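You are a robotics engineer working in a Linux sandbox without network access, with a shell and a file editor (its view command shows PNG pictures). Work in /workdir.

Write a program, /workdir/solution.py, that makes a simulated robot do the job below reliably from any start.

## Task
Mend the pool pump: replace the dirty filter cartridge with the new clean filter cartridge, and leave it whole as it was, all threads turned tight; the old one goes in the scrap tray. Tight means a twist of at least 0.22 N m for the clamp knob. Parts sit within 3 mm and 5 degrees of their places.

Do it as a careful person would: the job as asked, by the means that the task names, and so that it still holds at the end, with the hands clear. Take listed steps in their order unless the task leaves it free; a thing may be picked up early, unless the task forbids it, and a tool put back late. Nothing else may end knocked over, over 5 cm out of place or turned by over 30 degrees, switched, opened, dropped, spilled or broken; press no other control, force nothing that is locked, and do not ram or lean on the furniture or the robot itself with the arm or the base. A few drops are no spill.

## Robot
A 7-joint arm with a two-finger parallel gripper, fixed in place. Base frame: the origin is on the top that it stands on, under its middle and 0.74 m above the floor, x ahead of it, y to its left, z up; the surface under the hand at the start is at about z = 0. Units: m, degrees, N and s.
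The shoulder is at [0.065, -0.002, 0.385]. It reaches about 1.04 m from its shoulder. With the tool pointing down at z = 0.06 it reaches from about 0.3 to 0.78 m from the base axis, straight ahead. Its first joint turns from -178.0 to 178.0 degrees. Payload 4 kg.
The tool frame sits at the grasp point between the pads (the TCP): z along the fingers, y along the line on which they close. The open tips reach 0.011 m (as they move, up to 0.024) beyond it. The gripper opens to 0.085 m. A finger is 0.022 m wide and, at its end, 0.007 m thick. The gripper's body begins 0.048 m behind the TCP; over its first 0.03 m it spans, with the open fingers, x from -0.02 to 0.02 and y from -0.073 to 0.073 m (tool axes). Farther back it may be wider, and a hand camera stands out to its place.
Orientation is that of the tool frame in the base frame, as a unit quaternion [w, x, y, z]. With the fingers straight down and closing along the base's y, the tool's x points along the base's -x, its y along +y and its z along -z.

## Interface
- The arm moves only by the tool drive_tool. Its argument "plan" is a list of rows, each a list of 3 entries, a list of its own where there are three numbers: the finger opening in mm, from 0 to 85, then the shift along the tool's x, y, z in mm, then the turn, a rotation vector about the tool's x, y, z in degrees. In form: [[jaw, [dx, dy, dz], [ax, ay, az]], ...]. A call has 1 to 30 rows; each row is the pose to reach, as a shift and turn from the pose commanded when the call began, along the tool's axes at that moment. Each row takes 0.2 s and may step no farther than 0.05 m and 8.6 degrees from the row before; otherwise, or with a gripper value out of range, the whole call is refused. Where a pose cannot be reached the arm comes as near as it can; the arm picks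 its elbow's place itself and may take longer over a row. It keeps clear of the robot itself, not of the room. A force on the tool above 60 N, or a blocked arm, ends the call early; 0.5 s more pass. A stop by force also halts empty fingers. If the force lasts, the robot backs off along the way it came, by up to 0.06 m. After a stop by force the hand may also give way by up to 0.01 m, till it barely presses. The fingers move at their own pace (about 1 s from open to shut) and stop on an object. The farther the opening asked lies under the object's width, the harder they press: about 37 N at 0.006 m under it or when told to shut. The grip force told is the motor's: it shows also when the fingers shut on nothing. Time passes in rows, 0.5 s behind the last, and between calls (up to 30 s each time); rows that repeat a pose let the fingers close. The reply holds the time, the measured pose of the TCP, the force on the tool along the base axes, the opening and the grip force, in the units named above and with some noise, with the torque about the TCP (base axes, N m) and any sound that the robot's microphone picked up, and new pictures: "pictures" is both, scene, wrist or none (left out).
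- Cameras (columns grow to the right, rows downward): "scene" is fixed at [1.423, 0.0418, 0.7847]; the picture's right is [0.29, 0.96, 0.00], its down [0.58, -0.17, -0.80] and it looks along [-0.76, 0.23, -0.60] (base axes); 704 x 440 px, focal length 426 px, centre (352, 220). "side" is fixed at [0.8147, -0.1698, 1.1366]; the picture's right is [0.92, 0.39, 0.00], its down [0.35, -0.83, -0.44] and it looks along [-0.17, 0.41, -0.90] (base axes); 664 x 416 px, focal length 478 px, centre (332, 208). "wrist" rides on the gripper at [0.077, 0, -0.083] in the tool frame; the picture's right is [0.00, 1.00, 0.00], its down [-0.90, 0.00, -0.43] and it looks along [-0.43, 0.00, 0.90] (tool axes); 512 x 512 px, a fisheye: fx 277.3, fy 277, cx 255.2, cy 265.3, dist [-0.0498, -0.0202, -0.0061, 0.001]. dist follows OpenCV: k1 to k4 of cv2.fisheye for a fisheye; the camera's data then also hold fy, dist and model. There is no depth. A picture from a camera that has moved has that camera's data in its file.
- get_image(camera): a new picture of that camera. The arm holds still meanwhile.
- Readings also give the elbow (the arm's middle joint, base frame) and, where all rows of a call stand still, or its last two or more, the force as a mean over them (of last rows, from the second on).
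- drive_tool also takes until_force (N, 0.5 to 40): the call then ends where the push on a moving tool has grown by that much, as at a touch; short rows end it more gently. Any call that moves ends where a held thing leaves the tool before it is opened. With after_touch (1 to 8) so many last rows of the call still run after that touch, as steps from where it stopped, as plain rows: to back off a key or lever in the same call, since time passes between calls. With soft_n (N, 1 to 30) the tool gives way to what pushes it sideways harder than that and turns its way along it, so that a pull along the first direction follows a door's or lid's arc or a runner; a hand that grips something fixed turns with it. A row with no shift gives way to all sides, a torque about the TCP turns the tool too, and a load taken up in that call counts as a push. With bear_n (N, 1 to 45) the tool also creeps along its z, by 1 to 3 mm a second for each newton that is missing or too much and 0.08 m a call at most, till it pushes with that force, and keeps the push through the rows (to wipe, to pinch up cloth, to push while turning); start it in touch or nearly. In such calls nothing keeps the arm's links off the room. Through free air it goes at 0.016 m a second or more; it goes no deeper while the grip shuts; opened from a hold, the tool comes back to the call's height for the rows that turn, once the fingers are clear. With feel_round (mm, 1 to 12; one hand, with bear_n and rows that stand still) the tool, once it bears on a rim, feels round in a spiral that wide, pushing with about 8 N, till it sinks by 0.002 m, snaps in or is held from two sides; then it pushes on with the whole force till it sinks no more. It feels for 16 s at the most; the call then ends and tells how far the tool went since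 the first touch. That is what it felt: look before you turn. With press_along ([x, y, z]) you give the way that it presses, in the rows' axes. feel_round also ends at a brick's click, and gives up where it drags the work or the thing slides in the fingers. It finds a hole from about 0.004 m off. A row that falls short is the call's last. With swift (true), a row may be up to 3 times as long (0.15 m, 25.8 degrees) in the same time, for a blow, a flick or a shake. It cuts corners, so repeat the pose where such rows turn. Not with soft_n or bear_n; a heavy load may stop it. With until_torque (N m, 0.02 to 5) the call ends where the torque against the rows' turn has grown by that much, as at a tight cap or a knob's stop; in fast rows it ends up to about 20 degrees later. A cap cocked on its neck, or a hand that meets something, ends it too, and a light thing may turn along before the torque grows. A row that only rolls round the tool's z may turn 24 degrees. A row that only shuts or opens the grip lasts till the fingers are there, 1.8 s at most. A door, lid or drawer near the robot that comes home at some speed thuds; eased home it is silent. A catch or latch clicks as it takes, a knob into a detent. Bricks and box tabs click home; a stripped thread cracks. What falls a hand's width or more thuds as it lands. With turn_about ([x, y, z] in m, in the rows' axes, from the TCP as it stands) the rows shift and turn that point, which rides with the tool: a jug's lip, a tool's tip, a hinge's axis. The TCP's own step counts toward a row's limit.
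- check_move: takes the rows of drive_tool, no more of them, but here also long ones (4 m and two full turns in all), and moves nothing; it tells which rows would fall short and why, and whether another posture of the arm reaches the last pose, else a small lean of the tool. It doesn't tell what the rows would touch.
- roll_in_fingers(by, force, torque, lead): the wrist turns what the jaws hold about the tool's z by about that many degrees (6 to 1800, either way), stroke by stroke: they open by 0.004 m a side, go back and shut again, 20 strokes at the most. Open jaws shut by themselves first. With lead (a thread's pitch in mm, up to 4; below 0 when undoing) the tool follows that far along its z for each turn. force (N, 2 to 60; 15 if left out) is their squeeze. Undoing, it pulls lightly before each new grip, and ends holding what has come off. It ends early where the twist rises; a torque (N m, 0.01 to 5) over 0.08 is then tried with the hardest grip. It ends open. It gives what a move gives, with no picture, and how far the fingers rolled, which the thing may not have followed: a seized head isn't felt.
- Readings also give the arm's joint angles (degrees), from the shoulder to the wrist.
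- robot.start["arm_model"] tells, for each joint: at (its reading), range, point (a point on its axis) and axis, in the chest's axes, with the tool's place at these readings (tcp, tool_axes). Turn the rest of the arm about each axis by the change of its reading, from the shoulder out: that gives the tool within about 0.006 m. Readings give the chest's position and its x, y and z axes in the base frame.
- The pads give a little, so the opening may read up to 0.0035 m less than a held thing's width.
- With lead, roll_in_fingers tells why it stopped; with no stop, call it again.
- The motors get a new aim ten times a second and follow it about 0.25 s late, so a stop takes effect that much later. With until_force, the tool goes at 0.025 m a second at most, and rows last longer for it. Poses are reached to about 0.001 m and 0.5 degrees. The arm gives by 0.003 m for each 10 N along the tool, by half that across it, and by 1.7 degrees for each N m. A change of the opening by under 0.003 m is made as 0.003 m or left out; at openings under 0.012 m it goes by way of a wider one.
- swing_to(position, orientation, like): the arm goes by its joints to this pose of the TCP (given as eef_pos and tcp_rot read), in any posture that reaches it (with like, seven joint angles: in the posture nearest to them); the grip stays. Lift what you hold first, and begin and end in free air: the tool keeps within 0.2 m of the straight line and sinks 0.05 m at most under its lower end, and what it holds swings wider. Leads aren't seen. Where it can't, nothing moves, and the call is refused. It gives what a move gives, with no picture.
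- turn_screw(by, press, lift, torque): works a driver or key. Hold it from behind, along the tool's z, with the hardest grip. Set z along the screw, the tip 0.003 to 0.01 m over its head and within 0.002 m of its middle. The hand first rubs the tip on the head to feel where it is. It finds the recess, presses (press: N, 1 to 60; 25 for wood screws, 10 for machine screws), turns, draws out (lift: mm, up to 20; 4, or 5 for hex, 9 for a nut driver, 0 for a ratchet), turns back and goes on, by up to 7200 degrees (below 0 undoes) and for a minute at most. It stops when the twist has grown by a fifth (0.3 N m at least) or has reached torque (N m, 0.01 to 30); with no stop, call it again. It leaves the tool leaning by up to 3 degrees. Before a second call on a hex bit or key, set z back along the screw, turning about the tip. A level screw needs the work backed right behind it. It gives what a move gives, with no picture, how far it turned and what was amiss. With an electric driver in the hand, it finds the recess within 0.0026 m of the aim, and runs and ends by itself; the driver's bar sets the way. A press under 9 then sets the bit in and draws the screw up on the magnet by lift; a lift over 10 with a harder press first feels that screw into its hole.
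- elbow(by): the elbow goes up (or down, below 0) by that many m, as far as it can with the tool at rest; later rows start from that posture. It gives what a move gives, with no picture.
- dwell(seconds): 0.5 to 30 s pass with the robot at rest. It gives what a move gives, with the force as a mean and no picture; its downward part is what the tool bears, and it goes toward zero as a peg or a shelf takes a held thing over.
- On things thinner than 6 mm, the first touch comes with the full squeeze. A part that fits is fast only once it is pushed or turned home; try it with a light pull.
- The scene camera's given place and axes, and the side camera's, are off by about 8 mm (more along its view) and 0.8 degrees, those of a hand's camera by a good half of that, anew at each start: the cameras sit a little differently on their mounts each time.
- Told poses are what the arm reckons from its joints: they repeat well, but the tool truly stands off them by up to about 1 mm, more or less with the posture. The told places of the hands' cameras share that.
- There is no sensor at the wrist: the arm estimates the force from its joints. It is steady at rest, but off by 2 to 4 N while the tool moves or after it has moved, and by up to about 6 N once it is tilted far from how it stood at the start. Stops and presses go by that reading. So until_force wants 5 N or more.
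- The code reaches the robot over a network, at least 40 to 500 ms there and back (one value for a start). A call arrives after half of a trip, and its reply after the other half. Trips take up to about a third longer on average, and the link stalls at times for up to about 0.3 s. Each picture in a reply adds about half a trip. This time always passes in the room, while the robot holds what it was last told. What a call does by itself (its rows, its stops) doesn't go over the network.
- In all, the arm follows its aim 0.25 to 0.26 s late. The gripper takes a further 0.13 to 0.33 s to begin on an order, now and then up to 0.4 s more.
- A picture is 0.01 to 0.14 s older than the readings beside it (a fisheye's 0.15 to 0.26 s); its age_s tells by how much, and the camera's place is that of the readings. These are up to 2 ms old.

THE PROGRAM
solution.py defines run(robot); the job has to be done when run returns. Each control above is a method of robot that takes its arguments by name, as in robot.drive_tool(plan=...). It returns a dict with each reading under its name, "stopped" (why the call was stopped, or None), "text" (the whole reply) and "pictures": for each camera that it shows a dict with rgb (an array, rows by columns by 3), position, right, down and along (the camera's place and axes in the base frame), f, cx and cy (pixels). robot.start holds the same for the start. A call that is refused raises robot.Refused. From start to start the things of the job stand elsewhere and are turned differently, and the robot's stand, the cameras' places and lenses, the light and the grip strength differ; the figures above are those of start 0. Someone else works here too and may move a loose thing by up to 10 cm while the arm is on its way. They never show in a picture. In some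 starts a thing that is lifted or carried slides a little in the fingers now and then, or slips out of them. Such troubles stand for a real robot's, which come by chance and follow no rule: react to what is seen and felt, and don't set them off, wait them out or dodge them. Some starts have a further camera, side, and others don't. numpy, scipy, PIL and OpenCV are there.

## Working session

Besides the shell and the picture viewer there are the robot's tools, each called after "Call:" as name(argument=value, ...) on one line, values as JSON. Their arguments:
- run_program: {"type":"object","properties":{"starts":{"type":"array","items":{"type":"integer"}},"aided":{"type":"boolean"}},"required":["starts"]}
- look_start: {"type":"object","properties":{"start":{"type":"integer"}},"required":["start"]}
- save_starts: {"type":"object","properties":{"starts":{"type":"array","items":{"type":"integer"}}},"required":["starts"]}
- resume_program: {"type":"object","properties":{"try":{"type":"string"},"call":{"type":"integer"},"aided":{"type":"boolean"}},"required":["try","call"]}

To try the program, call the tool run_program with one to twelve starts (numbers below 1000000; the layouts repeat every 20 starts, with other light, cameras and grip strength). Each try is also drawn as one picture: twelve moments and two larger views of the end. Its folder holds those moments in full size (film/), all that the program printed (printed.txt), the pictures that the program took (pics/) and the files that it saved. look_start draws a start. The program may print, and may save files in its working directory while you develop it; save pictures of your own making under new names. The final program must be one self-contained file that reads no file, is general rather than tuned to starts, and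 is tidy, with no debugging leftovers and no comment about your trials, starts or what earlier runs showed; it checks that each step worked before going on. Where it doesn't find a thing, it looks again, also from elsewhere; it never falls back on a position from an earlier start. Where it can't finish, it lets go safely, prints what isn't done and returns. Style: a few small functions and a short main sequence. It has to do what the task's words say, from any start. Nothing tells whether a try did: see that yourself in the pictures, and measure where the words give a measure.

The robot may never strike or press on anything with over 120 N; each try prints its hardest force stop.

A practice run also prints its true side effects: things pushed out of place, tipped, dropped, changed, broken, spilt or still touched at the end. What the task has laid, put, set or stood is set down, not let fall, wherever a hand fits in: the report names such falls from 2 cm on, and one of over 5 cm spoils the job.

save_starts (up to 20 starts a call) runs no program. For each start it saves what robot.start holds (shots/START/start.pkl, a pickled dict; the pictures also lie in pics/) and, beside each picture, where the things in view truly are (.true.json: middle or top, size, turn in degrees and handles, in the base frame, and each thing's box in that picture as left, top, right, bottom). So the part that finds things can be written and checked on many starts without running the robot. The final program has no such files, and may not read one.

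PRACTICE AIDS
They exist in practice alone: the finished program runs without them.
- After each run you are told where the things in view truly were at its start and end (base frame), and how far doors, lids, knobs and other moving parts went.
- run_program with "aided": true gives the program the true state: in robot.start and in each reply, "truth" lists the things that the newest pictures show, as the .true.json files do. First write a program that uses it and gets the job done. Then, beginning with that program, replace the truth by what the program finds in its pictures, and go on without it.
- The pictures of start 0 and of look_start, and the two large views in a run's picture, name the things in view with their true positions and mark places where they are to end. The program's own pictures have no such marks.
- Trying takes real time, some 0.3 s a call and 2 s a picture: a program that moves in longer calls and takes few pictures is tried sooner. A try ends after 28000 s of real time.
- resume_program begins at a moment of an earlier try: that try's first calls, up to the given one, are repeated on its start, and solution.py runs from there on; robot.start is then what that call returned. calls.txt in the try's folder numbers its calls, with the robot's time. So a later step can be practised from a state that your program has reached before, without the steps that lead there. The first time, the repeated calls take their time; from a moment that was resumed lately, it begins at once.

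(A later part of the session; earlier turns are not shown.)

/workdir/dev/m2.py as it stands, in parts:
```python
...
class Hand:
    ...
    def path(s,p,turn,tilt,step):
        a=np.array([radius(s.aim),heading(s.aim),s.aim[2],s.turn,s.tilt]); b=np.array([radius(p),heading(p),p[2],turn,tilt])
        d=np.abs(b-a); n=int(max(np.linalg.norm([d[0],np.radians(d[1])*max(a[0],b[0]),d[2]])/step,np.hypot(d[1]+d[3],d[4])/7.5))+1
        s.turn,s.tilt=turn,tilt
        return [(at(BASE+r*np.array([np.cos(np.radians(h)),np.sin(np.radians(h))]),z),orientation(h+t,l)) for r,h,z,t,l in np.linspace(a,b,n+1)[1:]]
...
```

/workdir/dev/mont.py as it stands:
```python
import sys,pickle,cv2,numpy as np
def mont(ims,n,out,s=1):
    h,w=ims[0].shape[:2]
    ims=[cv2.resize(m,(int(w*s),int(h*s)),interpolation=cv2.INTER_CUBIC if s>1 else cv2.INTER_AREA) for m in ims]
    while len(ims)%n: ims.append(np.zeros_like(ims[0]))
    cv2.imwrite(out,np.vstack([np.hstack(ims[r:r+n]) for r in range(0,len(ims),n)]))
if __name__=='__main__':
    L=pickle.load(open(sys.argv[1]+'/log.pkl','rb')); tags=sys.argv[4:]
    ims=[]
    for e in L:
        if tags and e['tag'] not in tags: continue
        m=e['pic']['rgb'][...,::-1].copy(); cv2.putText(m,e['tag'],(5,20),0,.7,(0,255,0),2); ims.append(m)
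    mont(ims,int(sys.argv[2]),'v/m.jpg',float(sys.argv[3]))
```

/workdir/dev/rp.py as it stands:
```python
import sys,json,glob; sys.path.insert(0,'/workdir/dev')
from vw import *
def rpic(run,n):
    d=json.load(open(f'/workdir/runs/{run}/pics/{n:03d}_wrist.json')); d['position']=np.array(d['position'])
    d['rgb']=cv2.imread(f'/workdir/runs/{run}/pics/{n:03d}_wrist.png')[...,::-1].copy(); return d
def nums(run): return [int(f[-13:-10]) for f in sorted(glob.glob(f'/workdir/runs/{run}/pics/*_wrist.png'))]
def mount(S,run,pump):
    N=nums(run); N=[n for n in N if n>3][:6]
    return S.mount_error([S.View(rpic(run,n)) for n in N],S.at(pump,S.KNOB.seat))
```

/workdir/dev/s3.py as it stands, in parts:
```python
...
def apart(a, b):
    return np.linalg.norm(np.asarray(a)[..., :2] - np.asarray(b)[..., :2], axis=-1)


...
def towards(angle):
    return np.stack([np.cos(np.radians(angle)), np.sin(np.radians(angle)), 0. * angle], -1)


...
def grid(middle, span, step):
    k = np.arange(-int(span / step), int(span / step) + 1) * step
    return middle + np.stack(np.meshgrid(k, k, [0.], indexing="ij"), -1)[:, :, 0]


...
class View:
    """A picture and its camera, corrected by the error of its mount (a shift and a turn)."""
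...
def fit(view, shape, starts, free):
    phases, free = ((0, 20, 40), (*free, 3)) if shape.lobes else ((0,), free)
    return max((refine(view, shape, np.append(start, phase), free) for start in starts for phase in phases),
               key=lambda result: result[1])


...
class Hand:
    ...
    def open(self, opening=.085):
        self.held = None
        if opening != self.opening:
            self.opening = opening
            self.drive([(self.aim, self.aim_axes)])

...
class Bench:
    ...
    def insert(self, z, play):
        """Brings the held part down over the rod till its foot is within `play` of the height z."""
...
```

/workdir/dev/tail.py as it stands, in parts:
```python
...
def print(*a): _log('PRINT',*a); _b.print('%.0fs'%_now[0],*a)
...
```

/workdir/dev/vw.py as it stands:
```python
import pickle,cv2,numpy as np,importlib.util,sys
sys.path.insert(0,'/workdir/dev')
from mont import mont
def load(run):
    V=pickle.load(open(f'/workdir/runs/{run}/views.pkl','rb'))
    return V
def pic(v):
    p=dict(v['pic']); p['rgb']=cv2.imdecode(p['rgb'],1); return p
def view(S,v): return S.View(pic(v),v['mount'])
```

View /workdir/runs/041_start63/film.png

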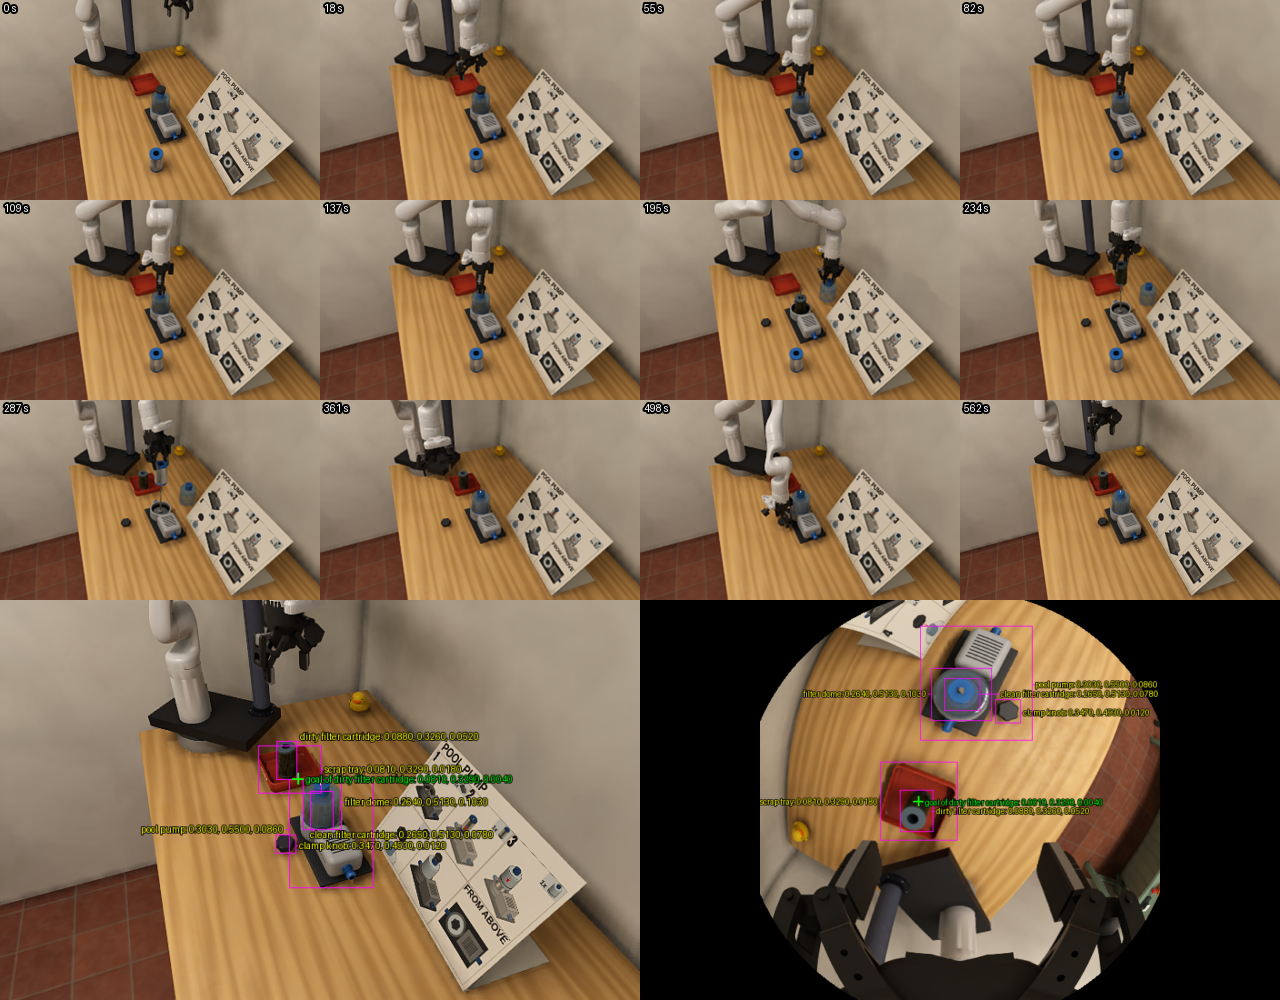

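```bash
cd /workdir; cat > /tmp/a.py <<'E'
import sys; sys.path.insert(0,'/workdir/dev')
from rp import *
import s3 as S
run='041_start63'; N=nums(run); print(N)
m,k=mount(S,run,np.array([.265,.513,0])); print(m,k)
true=np.array([.347,.453,0]); ims=[]
for n in N[-9:]:
    p=rpic(run,n); v=S.View(p,m)
    a=S.fit(v,S.KNOB,[true],(0,1)); b=S.fit(v,S.KNOB,S.grid(true,.004,.004).reshape(-1,3),(0,1,2))
    print(n,(p['position']*1e3).round(),(a[0][:3]*1e3).round(1),round(a[1],2),(b[0][:3]*1e3).round(1),round(b[1],2))
    if n in N[-5:-1]:
        im=cv2.resize(p['rgb'][...,::-1],None,fx=1,fy=1).copy(); ims.append(im)
cv2.imwrite('/workdir/v/m.jpg',np.hstack(ims))
E
python3 /tmp/a.py
```

```text
[0, 1, 6, 9, 13, 17, 21, 25, 30, 90, 97, 103, 106, 112, 115, 119, 127, 133, 137, 140, 146, 149, 152, 160, 166, 169, 172, 176, 179, 185, 188, 191, 199, 204, 208, 211, 216, 220, 223, 231, 236, 239, 242, 248, 254, 258, 262, 265, 272, 275, 279, 282, 289, 292, 296, 300, 306, 309, 313, 317, 323, 326, 330, 334, 340, 343, 347, 351, 357, 360, 364, 367]
[-0.00092331  0.00453798  0.00957292 -0.00289409 -0.00512016  0.0099051 ] [0.26594453 0.51242453 0.16      ]
334 [413. 411. 106.] [347.7 453.    0. ] 0.35 [348.4 452.8   1. ] 0.39
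340 [345. 448. 395.] [347.4 453.    0. ] 0.92 [347.3 453.    2.3] 0.96
343 [264. 507. 395.] [348.2 453.1   0. ] 0.98 [347.6 453.4   2.2] 1.0
347 [413. 412. 167.] [347.3 453.2   0. ] 0.89 [347.9 452.8   1.1] 0.94
351 [413. 411. 107.] [347.8 452.7   0. ] 0.3 [348.4 452.6   1.2] 0.38
357 [344. 449. 395.] [347.4 452.8   0. ] 0.91 [347.3 452.7   3.6] 0.97
360 [264. 508. 395.] [348.  453.2   0. ] 0.98 [347.8 453.4   0.8] 1.0
364 [413. 412. 167.] [347.4 453.1   0. ] 0.94 [348.1 452.7   1.2] 0.98
367 [414. 411. 107.] [348.  452.4   0. ] 0.35 [348.7 452.2   1. ] 0.4
```

View /workdir/v/m.jpg

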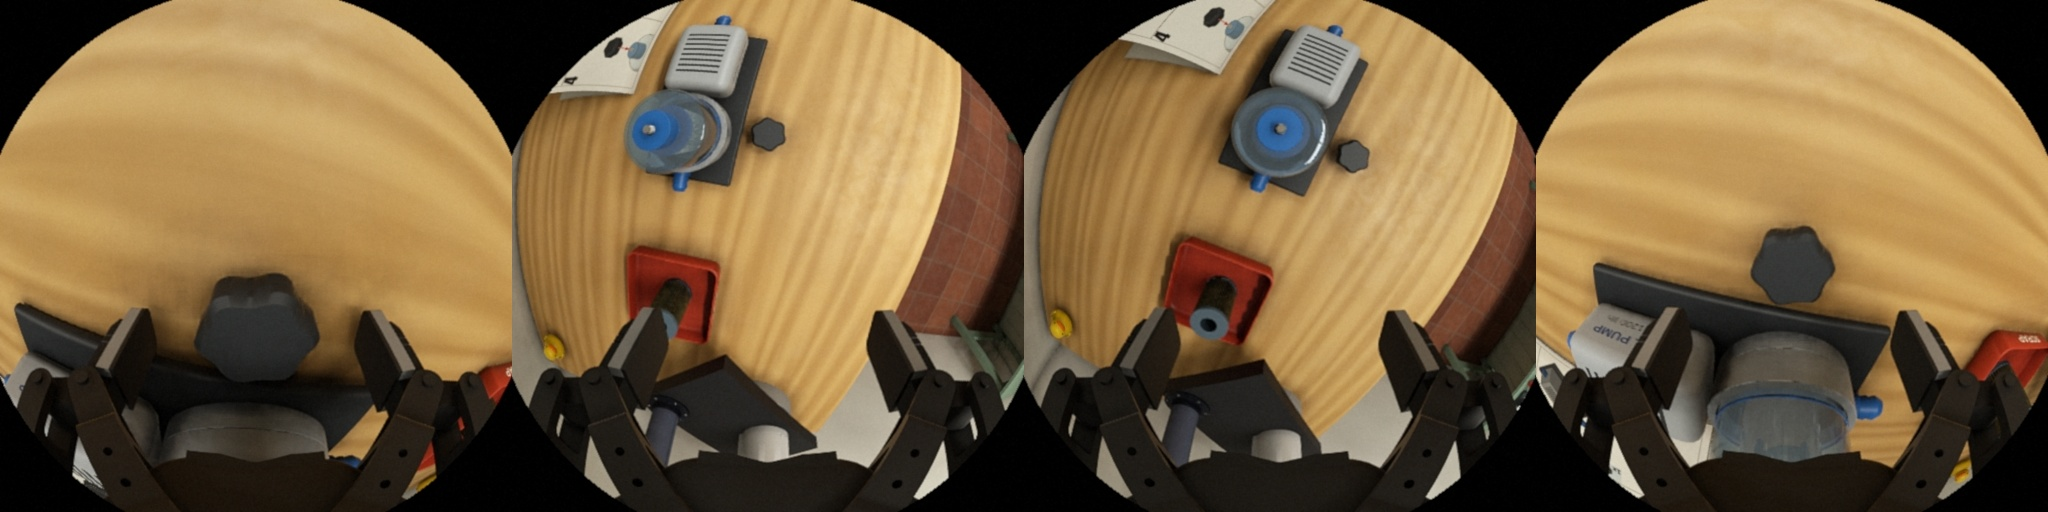

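```bash
cd /workdir; for f in $(grep -l "has moved" runs/*/trace.txt); do echo "== $f"; grep -B5 "has moved" $f | grep -E "fit|measure|moved" | cut -c1-140; done | head -120
```

```text
== runs/010_start24/trace.txt
 320.0    fit v38 filter dome (0, 1) [ 527.8 -384.2    0. ] 0.99
 324.7 PRINT Setback: the filter dome has moved.
== runs/010_start27/trace.txt
 359.1    fit v45 filter dome (0, 1) [500.3 275.   45. ] 0.27
 359.1    fit v45 filter dome (0, 1, 2) [497.5 274.1  92.5] 0.81
 363.1 PRINT Setback: the filter dome has moved.
 367.2    fit v47 filter dome (0, 1) [496.7 274.   92.5] 0.79
 371.2 PRINT Setback: the filter dome has moved.
 375.4    fit v49 filter dome (0, 1) [496.5 273.8  92.5] 0.83
 379.4 PRINT Setback: the filter dome has moved.
 383.7    fit v51 filter dome (0, 1) [496.4 274.1  92.5] 0.84
 387.7 PRINT Setback: the filter dome has moved.
 392.0    fit v53 filter dome (0, 1) [496.1 274.1  92.5] 0.84
 396.1 PRINT Setback: the filter dome has moved.
== runs/010_start29/trace.txt
 275.4    fit v29 clean cartridge (0, 1) [292.8 252.8   0. ] 1.00
 285.3 PRINT Setback: the clean cartridge has moved.
== runs/010_start30/trace.txt
 259.0    fit v30 clean cartridge (0, 1) [490.3 668.2   0. ] 0.99
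 263.5 PRINT Setback: the clean cartridge has moved.
== runs/012_start35/trace.txt
 320.1    fit v36 pump's bowl (0, 1) [275.7 500.7   0. ] 0.92
 326.9 PRINT Setback: the filter dome has moved.
== runs/012_start37/trace.txt
 296.5    fit v37 filter dome (0, 1) [365.8 448.1   0. ] 0.92
 301.0 PRINT Setback: the filter dome has moved.
== runs/012_start48/trace.txt
 256.9    fit v29 pump's bowl (0, 1) [500.6 274.5   0. ] 0.99
 264.4 PRINT Setback: the clean cartridge has moved.
== runs/013_start10/trace.txt
 202.6    fit v17 filter dome (0, 1) [230.2 475.7  54.3] 0.71
 207.6    fit v18 filter dome (0, 1) [228.9 475.9  54.3] 0.42
 207.6    fit v18 filter dome (0, 1, 2) [229.3 476.9  55.9] 0.64
 207.6 PRINT the filter dome has moved
 217.2    fit v20 filter dome (0, 1) [230.1 475.5  54.3] 0.68
 222.1    fit v21 filter dome (0, 1) [228.6 474.6  54.3] 0.50
 222.1    fit v21 filter dome (0, 1, 2) [229.5 476.6  56.1] 0.64
 222.1 PRINT the filter dome has moved
== runs/017_start13/trace.txt
  47.3 PRINT the clean cartridge has moved
== runs/022_start6/trace.txt
 409.9    fit v41 filter dome (0, 1) [395.  489.9   0. ] 0.81
 414.8 PRINT the filter dome has moved
 429.7    fit v44 filter dome (0, 1) [395.  490.1   0. ] 0.80
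 434.6 PRINT the filter dome has moved
== runs/024_start12/trace.txt
 599.0    fit v87 filter dome (0, 1) [ 437.2 -366.     0. ] 0.86
 599.0 measure v87 filter dome [ 436.8 -365.9    0. ] {'enough': 0.5} -> [ 437.2 -366.     0. ] 
 603.8    fit v88 filter dome (0, 1) [ 438.2 -367.1    0. ] 0.23
 603.8    fit v88 filter dome (0, 1, 2) [ 445.3 -357.9    5.3] 0.30
 603.8 measure v88 filter dome [ 437.2 -366.     0. ] {'enough': 0.5} -> None 
 603.8 PRINT Setback: the filter dome has moved.
== runs/025_start16/trace.txt
 741.9    fit v94 filter dome (0, 1) [ 56.7 359.2   0. ] 0.95
 741.9 measure v94 filter dome [ 57.1 359.8   0. ] {'enough': 0.5} -> [ 56.7 359.2   0. ] 
 746.6    fit v95 filter dome (0, 1) [ 54.  358.9   0. ] 0.21
 746.6    fit v95 filter dome (0, 1, 2) [ 52.6 365.2   0.9] 0.31
 746.6 measure v95 filter dome [ 56.7 359.2   0. ] {'enough': 0.5} -> None 
 746.6 PRINT Setback: the filter dome has moved.
== runs/025_start9/trace.txt
 458.8    fit v55 clean cartridge (0, 1) [292.1 254.    0. ] 0.92
 458.8 measure v55 clean cartridge [292.2 254.1   0. ] {'enough': 0.5} -> [292.1 254.    0. ] 
 463.3    fit v56 clean cartridge (0, 1) [289.4 254.2   0. ] 0.28
 463.3    fit v56 clean cartridge (0, 1, 2) [289.  249.1  -0.4] 0.40
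 463.3 measure v56 clean cartridge [292.1 254.    0. ] {'enough': 0.5} -> None 
 463.3 PRINT Setback: the clean cartridge has moved.
== runs/027_start0/trace.txt
 204.1    fit v17 filter dome (0, 1, 2) [495.4 284.9  83.2] 0.54
 204.1 measure v17 filter dome [495.7 284.8  80. ] {'enough': 0.5} -> [495.4 284.9  83.2] 
 208.8    fit v18 filter dome (0, 1) [495.2 284.1  83.2] 0.40
 208.8    fit v18 filter dome (0, 1, 2) [496.2 285.3  84.4] 0.48
 208.8 measure v18 filter dome [495.4 284.9  83.2] {'enough': 0.5} -> None 
 208.8 PRINT Setback: the filter dome has moved.
 219.6    fit v20 filter dome (0, 1, 2) [495.4 284.4  83. ] 0.53
 219.6 measure v20 filter dome [495.7 284.9  80. ] {'enough': 0.5} -> [495.4 284.4  83. ] 
 224.2    fit v21 filter dome (0, 1) [495.1 283.7  83. ] 0.40
 224.2    fit v21 filter dome (0, 1, 2) [496.7 285.2  85.1] 0.45
 224.2 measure v21 filter dome [495.4 284.4  83. ] {'enough': 0.5} -> None 
 224.2 PRINT Setback: the filter dome has moved.
 235.0    fit v23 filter dome (0, 1, 2) [496.6 285.3  85.9] 0.56
 235.0 measure v23 filter dome [495.9 284.8  80. ] {'enough': 0.5} -> [496.6 285.3  85.9] 
 239.4    fit v24 filter dome (0, 1) [496.8 285.3  85.9] 0.42
 239.4    fit v24 filter dome (0, 1, 2) [495.5 284.5  83.9] 0.44
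 239.4 measure v24 filter dome [496.6 285.3  85.9] {'enough': 0.5} -> None 
 239.4 PRINT Setback: the filter dome has moved.
 250.2    fit v26 filter dome (0, 1, 2) [497.5 286.   87.1] 0.53
 250.2 measure v26 filter dome [495.7 284.8  80. ] {'enough': 0.5} -> [497.5 286.   87.1] 
 254.7    fit v27 filter dome (0, 1) [498.  286.4  87.1] 0.45
 254.7    fit v27 filter dome (0, 1, 2) [495.5 284.2  84. ] 0.45
 254.7 measure v27 filter dome [497.5 286.   87.1] {'enough': 0.5} -> None 
 254.7 PRINT Setback: the filter dome has moved.
 265.4    fit v29 filter dome (0, 1, 2) [497.4 285.9  87.2] 0.54
 265.4 measure v29 filter dome [495.7 284.8  80. ] {'enough': 0.5} -> [497.4 285.9  87.2] 
 269.9    fit v30 filter dome (0, 1) [498.3 286.5  87.2] 0.45
 269.9    fit v30 filter dome (0, 1, 2) [495.8 284.5  83.9] 0.47
 269.9 measure v30 filter dome [497.4 285.9  87.2] {'enough': 0.5} -> None 
 269.9 PRINT Setback: the filter dome has moved.
 280.7    fit v32 filter dome (0, 1, 2) [494.3 283.7  80.6] 0.55
 280.7 measure v32 filter dome [495.7 284.7  80. ] {'enough': 0.5} -> [494.3 283.7  80.6] 
 285.3    fit v33 filter dome (0, 1) [493.4 281.6  80.6] 0.38
 285.3    fit v33 filter dome (0, 1, 2) [496.8 281.1  83.6] 0.40
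 285.3 measure v33 filter dome [494.3 283.7  80.6] {'enough': 0.5} -> None 
 285.3 PRINT Setback: the filter dome has moved.
== runs/027_start13/trace.txt
 200.5    fit v17 filter dome (0, 1) [266.1 494.   78.5] 0.43
 200.5    fit v17 filter dome (0, 1, 2) [265.  490.8  72.6] 0.48
 200.5 measure v17 filter dome [267.5 496.8  78.5] {'enough': 0.5} -> None 
 200.5 PRINT Setback: the filter dome has moved.
 210.3    fit v19 filter dome (0, 1) [266.3 494.2  78.5] 0.43
 210.3    fit v19 filter dome (0, 1, 2) [265.9 493.5  77.2] 0.45
 210.3 measure v19 filter dome [267.6 497.1  78.5] {'enough': 0.5} -> None 
 210.3 PRINT Setback: the filter dome has moved.
 220.4    fit v21 filter dome (0, 1) [266.2 493.9  78.5] 0.44
 220.4    fit v21 filter dome (0, 1, 2) [265.1 491.6  73.6] 0.47
 220.4 measure v21 filter dome [267.7 496.9  78.5] {'enough': 0.5} -> None 
 220.4 PRINT Setback: the filter dome has moved.
 230.2    fit v23 filter dome (0, 1) [266.  494.1  78.5] 0.40
 230.2    fit v23 filter dome (0, 1, 2) [264.6 491.1  72.6] 0.49
 230.2 measure v23 filter dome [267.7 497.   78.5] {'enough': 0.5} -> None 
```

```bash
cd /workdir; cat > /tmp/a.py <<'E'
# how well does a displaced expectation fit, in the close views of a pick?
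import sys,re,glob; sys.path.insert(0,'/workdir/dev')
from vw import *
import s3 as S
P={'clamp knob':S.KNOB,'filter dome':S.DOME,'clean cartridge':S.CLEAN,'dirty cartridge':S.DIRTY}
rng=np.random.default_rng(0); R={}
for run in ['036_start0','036_start2','036_start7','036_start12','028_start0','028_start9']:
    V=load(run); n=0
    for l in open(f'/workdir/runs/{run}/trace.txt'):
        m=re.search(r"measure v(\d+) (\w+ \w+) \[[^\]]*\] \{'enough': 0.5\} -> \[([^\]]*)\]",l)
        if not m: continue
        p=np.array(m.group(3).split(),float)/1e3
        if p[2]>.02: continue
        n+=1
        if n%3==0 and 'knob' not in l: continue
        v=view(S,V[int(m.group(1))]); part=P[m.group(2)]
        for d in (.015,.03,.06):
            q=p+d*S.towards(rng.uniform(0,360))
            pose,share=S.fit(v,part,S.grid(q,.004,.004).reshape(-1,3),(0,1,2))
            wrong=S.apart(pose,p)>.004 and S.apart(pose,q)<.012 and abs(pose[2]-q[2])<.02
            R.setdefault((part.name,d),[]).append(round(share,2) if wrong else 0)
for k,v in sorted(R.items()): print(k,len(v),sorted(map(float,v))[::-1][:6])
E
time python3 /tmp/a.py
```

```text
('clamp knob', 0.015) 12 [0.41, 0.4, 0.0, 0.0, 0.0, 0.0]
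('clamp knob', 0.03) 12 [0.36, 0.31, 0.29, 0.0, 0.0, 0.0]
('clamp knob', 0.06) 12 [0.45, 0.3, 0.24, 0.2, 0.2, 0.0]
('clean cartridge', 0.015) 19 [0.41, 0.38, 0.36, 0.35, 0.33, 0.31]
('clean cartridge', 0.03) 19 [0.36, 0.34, 0.31, 0.28, 0.27, 0.25]
('clean cartridge', 0.06) 19 [0.41, 0.36, 0.35, 0.34, 0.32, 0.27]
('dirty cartridge', 0.015) 4 [0.33, 0.3, 0.3, 0.2]
('dirty cartridge', 0.03) 4 [0.35, 0.34, 0.28, 0.0]
('dirty cartridge', 0.06) 4 [0.44, 0.4, 0.33, 0.0]
('filter dome', 0.015) 25 [0.42, 0.39, 0.37, 0.36, 0.34, 0.34]
('filter dome', 0.03) 25 [0.42, 0.38, 0.38, 0.38, 0.36, 0.34]
('filter dome', 0.06) 25 [0.45, 0.43, 0.41, 0.4, 0.4, 0.37]
real	0m35.256s
user	0m34.830s
sys	0m0.358s
```

```bash
cd /workdir && diff dev/s3.py solution.py && cat dev/s3.py | sed -n 1,480p
```

```text
"""Replaces the filter cartridge of the pool pump.

Lengths are in metres, angles in degrees and places in the base frame, with the table at z = 0.
The place of a part is the middle of its foot.
"""
from contextlib import suppress
from copy import copy
from dataclasses import dataclass, replace
from itertools import product

import cv2
import numpy as np
from scipy.optimize import least_squares
from scipy.spatial.transform import Rotation

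UP = np.array([0., 0., 1.])
SHOULDER = np.array([.06, 0.])
CAMERA_REACH = .077             # how far the hand camera stands out from the tool's axis
HAND_LENGTH = .31               # from the wrist to the grasp point
WRIST_REACH = (.265, .68)       # how near to the shoulder the wrist gets over the table, and how far from it
TRAVEL = .312                   # tool height at which a held part clears the pump's rod
SURVEY = .40                    # tool height for a wide view
WOOD = np.array([175, 125, 69])  # the table's colour, which serves as white balance
STROKE = 280.                   # the wrist's roll in one stroke at the knob
THREAD = 6 * 360.               # the knob's way on its thread
TIGHT = .5                      # N m to be read at the knob: the 0.22 asked, and room for the reading's noise
TRIES = 8


class Setback(Exception):
    """A step has not worked and may be tried again."""


class OutOfReach(Setback):
    """The arm has not got where it was sent."""


# ---------------------------------------------------------------- what the things look like

FAR, NEAR, ALL = 1, -1, 0


@dataclass(frozen=True)
class Shape:
    name: str
    bands: tuple            # rings that find it: tone, z, inner radius, outer radius, weight
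    rims: tuple = ()        # circles that measure it: z, radius, the half that is seen as an edge
    outward: tuple = ()     # the change of colour across its rims, where that is known
    lobes: float = 0.       # depth of six lobes on the rims
    grip: float = 0.        # height of the grasp point over its foot
    width: float = 0.       # width between the pads
    seat: float = 0.        # height of its foot on the pump
    lead_in: float = 0.     # how far over the seat it may first touch the pump
    height: float = 0.
    girth: float = 0.       # its greatest radius
    side: tuple = ()        # boxes that find it lying: tone, from and to along it from its middle, half width


KNOB = Shape("clamp knob", (("dark", .02, 0, .02, 1), ("dark", .02, .025, .031, -1)),
             ((.0219, .0222, FAR),), outward=(.6, .6, .6), lobes=.0016,
             grip=.024, width=.045, seat=.16, lead_in=.011)
DOME = Shape("filter dome",
             (("blue", .115, .006, .019, .8), ("blue", .09, .006, .019, .4), ("blue", .103, .026, .034, -1)),
             ((.1157, .0188, ALL), (.1157, .0045, ALL), (.092, .0192, NEAR)),
             grip=.114, width=.037, seat=.045, lead_in=.041,
             height=.115, girth=.045, side=(("blue", .0335, .0565, .018), ("cool", -.0455, .0325, .04)))
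MOUTH_UP = replace(DOME, side=(("cool", -.01, .05, .025), ("cold", -.07, .055, .04)))   # resting on neck and shoulder
CLEAN = Shape("clean cartridge",
              (("blue", .095, .015, .025, 1), ("blue", .095, .031, .038, -1), ("blue", .095, 0, .009, -.3)),
              ((.0956, .0268, FAR), (.0936, .027, NEAR), (.0956, .0118, ALL)),
              grip=.096, width=.053, seat=.03, lead_in=.014, height=.095, girth=.027,
              side=(("pale", -.043, .043, .027), ("blue", -.051, -.043, .025), ("blue", .043, .051, .025)))
DIRTY = replace(CLEAN, name="dirty cartridge", grip=.098,
                bands=(("slate", .095, .015, .025, 1), ("slate", .095, .031, .038, -1)),
                side=(("murky", -.043, .043, .027), ("cold", -.051, -.043, .025), ("cold", .043, .051, .025)))
PUMP = replace(KNOB, name="pump", bands=(("dark", .016, 0, .016, .5), ("dark", .016, .032, .06, -.5),
                                         ("cool", -.04, 0, .042, .7), ("cool", -.04, .06, .09, -.7),
                                         ("wood", -.04, 0, .04, -.5)))
BOWL = Shape("pump's bowl", (("pale", .059, .045, .051, 1), ("pale", .059, .036, .043, -1)),
             ((.058, .0452, ALL), (.0596, .0516, FAR)))
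ROD = Shape("pump's rod", (("blue", .16, .008, .017, 1), ("blue", .16, .024, .032, -1), ("blue", .168, 0, .003, -.3)),
            ((.17, .004, FAR),), outward=(-.7, 0, .7))
TRAY = Shape("scrap tray", (("red", .02, 0, .07, 1), ("wood", .02, 0, .07, -1), ("murky", .02, 0, .07, 1),
                            ("red", .02, .11, .13, -1)))
TRAY_FLOOR = .004
ON_THREAD = .1675               # height of the knob's foot where its thread begins


# ---------------------------------------------------------------- geometry

def at(xy, z):
    return np.array([xy[0], xy[1], z])


def apart(a, b):
    return np.linalg.norm(np.asarray(a)[..., :2] - np.asarray(b)[..., :2], axis=-1)


def radius(p):
    return apart(p, SHOULDER)


def heading(p):
    return np.degrees(np.arctan2(p[..., 1] - SHOULDER[1], p[..., 0] - SHOULDER[0]))


def wrapped(angle):
    return (angle + 180) % 360 - 180


def towards(angle):
    return np.stack([np.cos(np.radians(angle)), np.sin(np.radians(angle)), 0. * angle], -1)


def polar(r, angle, z):
    return at(SHOULDER, z) + r * towards(angle)


def tool_axes(azimuth, tilt, cant=0.):
    """Fingers down, the camera towards the azimuth, the tips tilted that way and canted to the left of it."""
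    return Rotation.from_euler("ZXY", [azimuth, cant, -tilt], degrees=True).as_matrix() * (1, -1, -1)


def tilt_for(*places):
    """The least tilt with which the hand, its camera outwards, reaches all of the places."""
    r = radius(np.array(places))
    return np.degrees(np.arcsin(np.clip(0, r.max() - WRIST_REACH[1], r.min() - WRIST_REACH[0]) / HAND_LENGTH))


def lean_for(place, azimuth, least_tilt, most_cant):
    """The least tilt and cant with which the hand, its camera towards the azimuth, reaches the place."""
    def cost(lean):
        r = radius(place - HAND_LENGTH * tool_axes(azimuth, *lean)[:, 2])
        return abs(r - np.clip(r, *WRIST_REACH)) + np.hypot(*lean) / 2000

    return min(product(range(least_tilt, 34, 3), range(-most_cant, most_cant + 1, 3)), key=cost)


def grid(middle, span, step):
    k = np.arange(-int(span / step), int(span / step) + 1) * step
    return middle + np.stack(np.meshgrid(k, k, [0.], indexing="ij"), -1)[:, :, 0]


def ramp(x, zero, one):
    return np.clip((x - zero) / (one - zero), 0, 1)


# ---------------------------------------------------------------- seeing

def tones(rgb):
    """The balanced picture, and for each tone how much every pixel has of it."""
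    def ratios(picture):
        r, g, b = np.moveaxis(picture, 2, 0)
        blue, red = (b - r) / (b + r + 10), (r - g) / (r + g + 10)
        return blue, red, ramp(blue, -.17, -.25) * ramp(red, .29, .24)

    rgb = cv2.GaussianBlur(rgb.astype("f4"), (0, 0), .7)
    table = ratios(rgb)[2] > .9
    if table.mean() > .05:
        rgb = rgb * WOOD / np.median(rgb[table], axis=0)
    rgb = rgb.astype("f4")
    blue, red, wood = ratios(rgb)
    light = rgb.mean(2) / WOOD.mean()
    grey = ramp(blue, -.22, -.14) * ramp(blue, .04, 0)
    cool = ramp(blue, -.02, .02) * ramp(light, .15, .25)
    return {"rgb": rgb / WOOD.mean(), "wood": wood, "red": ramp(red, .32, .4),
            "cold": ramp(blue, -.2, -.1) * ramp(light, .15, .25), "cool": cool,
            "blue": cool * ramp(blue, .14, .26), "slate": cool * ramp(blue, .19, .12),
            "murky": wood * ramp(red, .2, .15) * ramp(light, .65, .5),
            "dark": grey * ramp(light, .9, .7) * (light > .05), "pale": grey * ramp(light, .55, .75)}


def camera_axes(picture):
    return np.array([picture[axis] for axis in ("right", "down", "along")], float)


class View:
    """A picture and its camera, corrected by the error of its mount (a shift and a turn)."""

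    def __init__(self, picture, mount=np.zeros(6)):
        self.picture = picture
        self.tones = tones(picture["rgb"])
        self.remount(mount)

    def remount(self, mount):
        told = camera_axes(self.picture)
        self.eye = self.picture["position"] + mount[:3] @ told
        self.axes = Rotation.from_rotvec(mount[3:]).as_matrix() @ told
        return self

    def in_frame(self, origin, frame):
        view = copy(self)
        view.eye, view.axes = (self.eye - origin) @ frame, self.axes @ frame
        return view

    def rays(self, points):
        return (points - self.eye) @ self.axes.T

    def onto(self, rays, z):
        way = rays @ self.axes
        return self.eye + way * ((z - self.eye[2]) / way[:, 2:])

    def pixels(self, points):
        c, q = self.picture, self.rays(points)
        off = np.hypot(q[..., 0], q[..., 1]) + 1e-9
        t = np.minimum(np.arctan2(off, q[..., 2]), 1.4)
        k = (t * np.polyval([*c["dist"][::-1], 1], t * t) if "dist" in c else np.tan(t)) / off
        return c["cx"] + c["f"] * k * q[..., 0], c["cy"] + c.get("fy", c["f"]) * k * q[..., 1]

    def sample(self, tone, points):
        u, v = self.pixels(points)
        return cv2.remap(self.tones[tone].astype("f4"), u.astype("f4"), v.astype("f4"), cv2.INTER_LINEAR)

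    def ring_mean(self, tone, places, inner, outer):
        r = apart(grid(0, outer, places[1, 0, 0] - places[0, 0, 0]), (0, 0))
        ring = ((r >= inner) & (r <= outer)).astype("f4")
        return cv2.filter2D(self.sample(tone, places), -1, ring / ring.sum(), borderType=cv2.BORDER_REPLICATE)

    def likeness(self, shape, places):
        return sum(weight * self.ring_mean(tone, places + z * UP, inner, outer)
                   for tone, z, inner, outer, weight in shape.bands)


def rim_radius(shape, r, angle, phase):
    return r + shape.lobes * np.cos(np.radians(6 * (angle - phase)))


def edges(view, shape, pose, reach):
    """For each rim, the rays to the edges near it; and the number of edges sought. A pose is x, y, z, phase."""
    found, sought = [], 0
    for z, r, half in shape.rims:
        angle = np.linspace(0, 360, max(24, int(r * 3500)), endpoint=False)
        out = towards(angle)
        rim = pose[:3] + z * UP + out * rim_radius(shape, r, angle, pose[3])[:, None]
        seen = half * np.sum(out * (rim - view.eye), axis=1) >= 0
        if seen.any():
            lines = rim[seen, None] + np.maximum(np.arange(-reach, reach, .0002), -r)[:, None] * out[seen, None]
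            colour = view.sample("rgb", lines)
            change = colour[:, 6:] - colour[:, :-6]
            change = change @ shape.outward if shape.outward else np.linalg.norm(change, axis=2)
            row, best = np.arange(seen.sum()), cv2.GaussianBlur(change, (7, 1), 0).argmax(1)
            clear = (change[row, best] > .04) & (best > 0) & (best < change.shape[1] - 1)
            found.append((view.rays(lines[row, best + 3][clear]), z, r))
            sought += len(row)
    return found, sought


def misfit(view, shape, found, pose):
    """How many millimetres each edge lies outside its rim."""
    gaps = []
    for rays, z, r in found:
        x, y, _ = (view.onto(rays, pose[2] + z) - pose[:3]).T
        gaps.append(np.hypot(x, y) - rim_radius(shape, r, np.degrees(np.arctan2(y, x)), pose[3]))
    return np.concatenate(gaps) * 1000


def solve(errors, start, scale=.3):
    return least_squares(errors, start, loss="cauchy", f_scale=scale, x_scale="jac", max_nfev=40).x


def refine(view, shape, pose, free):
    """The pose moved, in its free entries, onto the edges; and the share of the rims that agree with it."""
    moves = np.eye(4)[list(free)]
    for reach in (.005, .003, .002):
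        found, sought = edges(view, shape, pose, reach)
        if sum(len(rays) for rays, _, _ in found) < 10:
            return pose, 0.
        step = solve(lambda x: misfit(view, shape, found, pose + x @ moves), np.zeros(len(moves)), reach * 150)
        pose = pose + step @ moves
    return pose, np.sum(np.abs(misfit(view, shape, found, pose)) < .7) / sought


def fit(view, shape, starts, free):
    phases, free = ((0, 20, 40), (*free, 3)) if shape.lobes else ((0,), free)
    return max((refine(view, shape, np.append(start, phase), free) for start in starts for phase in phases),
               key=lambda result: result[1])


def candidates(view, shape, near, span, step=.002):
    """The likeliest places over the table of a thing that stands as high as `near`, the best first."""
    places = grid(near, span + .04, step)
    score = view.likeness(shape, places)
    score[(apart(places, near) > span) | (radius(places) < .16) | (radius(places) > .86)] = 0
    if span > .2:
        score[view.ring_mean("wood", places * (1, 1, 0), .08, .14) < .4] = 0
    for _ in range(3):
        best = np.unravel_index(score.argmax(), score.shape)
        if score[best] > .35:
            yield places[best]
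        score[apart(places, places[best]) < .04] = 0


def measure(view, shape, near, enough=.68):
    """The place of a thing that stands within a few millimetres of `near`, from its rims; or None."""
    around = grid(near, .004, .004).reshape(-1, 3)
    for starts, free, least in (([near], (0, 1), .68), (around, (0, 1, 2), enough)):
        pose, share = fit(view, shape, starts, free)
        if share > least and abs(pose[2] - near[2]) < .02:
            return pose[:3]
    return None


def locate(view, shape, near, span):
    """The measured place of a thing that stands about as high as `near`, or None."""
    for candidate in candidates(view, shape, near, span):
        place = measure(view, shape, candidate) if shape.rims else candidate
        if place is not None:
            return place
    return None


def locate_hanging(view, pump):
    """The foot of a dome that hangs on the rod's tip, the way that it leans and by how much; or None.

    It comes to rest against the cartridge, with the tip under its neck or under its shoulder.
    """
    for neck in candidates(view, DOME, at(pump, .075), .06):
        way = np.degrees(np.arctan2(*(neck - pump)[1::-1]))
        lean, z = (11, .0866) if apart(neck, pump) < .025 else (31, .08)
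        foot = at(pump, z) - .0095 * towards(way)
        frame = Rotation.from_rotvec(lean * towards(way + 90), degrees=True).as_matrix()
        upright = view.in_frame(foot, frame)
        pose, share = fit(upright, DOME, grid(0, .004, .004).reshape(-1, 3), (0, 1))
        round_hole = pose[:3] + DOME.height * UP + .008 * towards(np.arange(0, 360, 20))     # no cartridge's bore
        if share > .55 and upright.sample("blue", round_hole[None]).min() > .3:
            return foot + frame @ pose[:3], way, lean
    return None


def box_contrast(tone, step, way, start, end, half_width):
    """How much more of a tone there is in a box along the way than in a frame round it."""
    offsets = grid(0, .07, step)
    along, across = offsets @ towards(way), np.abs(offsets @ towards(way + 90))
    outside = np.max([start - along, along - end, across - half_width], axis=0)
    box, frame = ramp(outside, step / 2, -step / 2), ramp(outside, .008, .006) * ramp(outside, -step / 2, step / 2)
    return cv2.filter2D(tone, -1, box / box.sum() - frame / frame.sum())


def locate_lying(view, part, pump, near, span, enough):
    """The middle of a part that lies beside the pump and the way that its top end points, or None."""
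    step, ways = (.003, np.arange(0, 360, 10)) if span > .2 else (.001, np.arange(0, 360, 2))
    places = grid(at(near, part.girth), span + .07, step)
    maps = [view.sample(tone, places) for tone, *_ in part.side]
    score = np.array([np.prod([np.maximum(box_contrast(tone, step, way, *box[1:]), .02)
                               for tone, box in zip(maps, part.side)], axis=0) for way in ways]) ** (1 / len(maps))
    score[:, (apart(places, near) > span) | (apart(places, pump) < .075) | (np.abs(radius(places) - .55) > .35)] = 0
    way, *best = np.unravel_index(score.argmax(), score.shape)
    return (places[tuple(best)], ways[way]) if score.max() > enough else None


def mount_error(views, near):
    """The error of the hand camera's mount that makes all views agree on the knob, and the knob's place."""
    poses = [fit(view, KNOB, [near, *candidates(view, PUMP, near, .03)], (0, 1, 2))[0] for view in views]
    x = np.concatenate([np.zeros(6), near[:2], poses[0][3:]])
    for reach, scale in ((.004, 2), (.003, .5), (.002, .3)):
        found = [edges(view, KNOB, pose, reach)[0] for view, pose in zip(views, poses)]

        def errors(x):
            pose = np.insert(x[6:], 2, KNOB.seat)
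            return np.concatenate([misfit(view.remount(x[:6]), KNOB, rims, pose) for view, rims in zip(views, found)]
                                  + [x[:6] / .02])

        x = solve(errors, x, scale)
        poses = [np.insert(x[6:], 2, KNOB.seat)] * len(views)
    if min(refine(view.remount(x[:6]), KNOB, poses[0], (3,))[1] for view in views) < .7:
        raise Setback("the views of the knob do not agree")
    return x[:6], poses[0][:3]


# ---------------------------------------------------------------- moving

class Hand:
    """The tool, moved round the shoulder. Its turn is the azimuth of its camera less its heading."""

    def __init__(self, robot):
        self.robot, self.opening, self.tilt, self.cant = robot, .085, 0., 0.
        self.held, self.hold = None, None       # the part carried, and its place in the tool's axes
        self.mount = np.zeros(6)
        self.read(robot.start)
        self.reset_aim()
        camera = robot.get_image(camera="wrist")["pictures"]["wrist"]
        self.stand_off = camera_axes(camera) @ (camera["position"] - self.place)

    def read(self, reply):
        self.place, self.width = np.array(reply["eef_pos"], float), reply["grip_width"]
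        self.axes = Rotation.from_quat(np.roll(reply["tcp_rot"], -1)).as_matrix()
        self.twist, self.wrist = reply["moment"][2], reply["joint angles"][6]
        return reply["stopped"]

    def reset_aim(self):
        self.aim, self.aim_axes = self.place, self.axes
        azimuth, cant, dip = Rotation.from_matrix(self.axes * (1, -1, -1)).as_euler("ZXY", degrees=True)
        self.turn = self.wrist + wrapped(azimuth - heading(self.place) - self.wrist)
        if np.hypot(self.tilt + dip, self.cant - cant) > 3:
            self.tilt, self.cant = -dip, cant

    def drive(self, poses, **limits):
        """Runs through the poses; True if one of the limits ended that early."""
        for first in range(0, len(poses), 30):
            rows = poses[first:first + 30]
            plan = [[self.opening * 1000, ((place - self.aim) @ self.aim_axes * 1000).tolist(),
                     Rotation.from_matrix(self.aim_axes.T @ axes).as_rotvec(degrees=True).tolist()]
                    for place, axes in rows]
            stopped = self.read(self.robot.drive_tool(plan=plan, **limits)) or ""
            askew = np.degrees(Rotation.from_matrix(self.axes.T @ rows[-1][1]).magnitude())
            short = max(np.linalg.norm(self.place - rows[-1][0]), askew * .001)
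            if stopped or short > .004 or "bear_n" in limits:
                self.reset_aim()
            else:
                self.aim, self.aim_axes = rows[-1]
            if self.held and ("left the tool" in stopped or self.width < self.held.width - .007):
                lost, self.held = self.held, None
                raise Setback(f"the {lost.name} slipped out of the fingers")
            if (stopped or short > .015) and not limits:
                raise OutOfReach("the arm did not get where it was sent")
            if stopped:
                return True
        return False

    def go(self, goal, turn=None, tilt=None, cant=None, step=.035, **limits):
        angles = self.turn, self.tilt, self.cant
        self.turn, self.tilt, self.cant = (old if new is None else new for old, new in zip(angles, (turn, tilt, cant)))
        here = np.array([radius(self.aim), heading(self.aim), self.aim[2], *angles])
        there = np.array([radius(goal), heading(goal), goal[2], self.turn, self.tilt, self.cant])
        out, around, up, rolled, tilted, canted = np.abs(there - here)
        length = np.linalg.norm([out, np.radians(around) * max(here[0], there[0]), up])
        rows = int(max(length / step, np.hypot(around + rolled, tilted + canted) / 7.5)) + 1
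        return self.drive([(polar(r, angle, z), tool_axes(angle + turn, *lean))
                           for r, angle, z, turn, *lean in np.linspace(here, there, rows + 1)[1:]], **limits)

    def to_height(self, z, step=.025, **limits):
        heights = np.linspace(self.aim[2], z, int(abs(z - self.aim[2]) / step) + 2)[1:]
        return self.drive([(at(self.aim, height), self.aim_axes) for height in heights], **limits)

    def rise(self):
        if self.aim[2] < TRAVEL - .005:
            self.to_height(TRAVEL)

    def travel(self, goal, turn=0., tilt=None, cant=0.):
        """To a place above the things, by way of the travel height."""
        self.rise()
        self.go(goal, turn, tilt, cant)
        self.aim = self.aim + .4 * (self.place - self.aim)      # stops leave the aim a little off

    def unwind(self, angle):
        """Takes the hand up at this heading, and the arm into its usual posture: elbow up, wrist in mid range."""
        goal, quaternion = polar(.45, angle, SURVEY), Rotation.from_matrix(tool_axes(angle, 0)).as_quat()
        with suppress(OutOfReach, self.robot.Refused):
            self.travel(goal, tilt=0.)
        self.read(self.robot.swing_to(position=goal.tolist(), orientation=np.roll(quaternion, 1).tolist(),
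                                      like=[float(angle), 15, 0, 90, 0, 75, 0]))
        self.tilt = self.cant = 0.
        self.reset_aim()

    def roll(self, turn, **limits):
        angles = np.linspace(0, self.turn - turn, int(abs(self.turn - turn) / 23.5) + 2)[1:]
        self.turn = turn
        return self.drive([(self.aim, self.aim_axes @ Rotation.from_euler("z", angle, degrees=True).as_matrix())
                           for angle in angles], **limits)

    def open(self, opening=.085):
        self.held = None
        if opening != self.opening:
            self.opening = opening
            self.drive([(self.aim, self.aim_axes)])

    def close(self, part):
        self.open(part.width - .015)
        if abs(self.width - part.width) > .005:
            raise Setback(f"the fingers did not close on the {part.name}")

    def reach(self, grasp, part):
        if self.go(grasp, step=.005, until_force=6):
            raise Setback(f"the fingers met something on the way to the {part.name}")

    def reach_leaning(self, grasp, part, turn, least_tilt=-24, most_cant=18):
        """Comes to a part that may have rolled far, leaning as need be; the way back from there."""
        lean = lean_for(grasp, heading(grasp) + turn, least_tilt, most_cant)
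        before = grasp - .06 * tool_axes(heading(grasp) + turn, *lean)[:, 2]
        way = polar(np.clip(radius(before), .35, .55), heading(before), TRAVEL), at(before, TRAVEL), before
```

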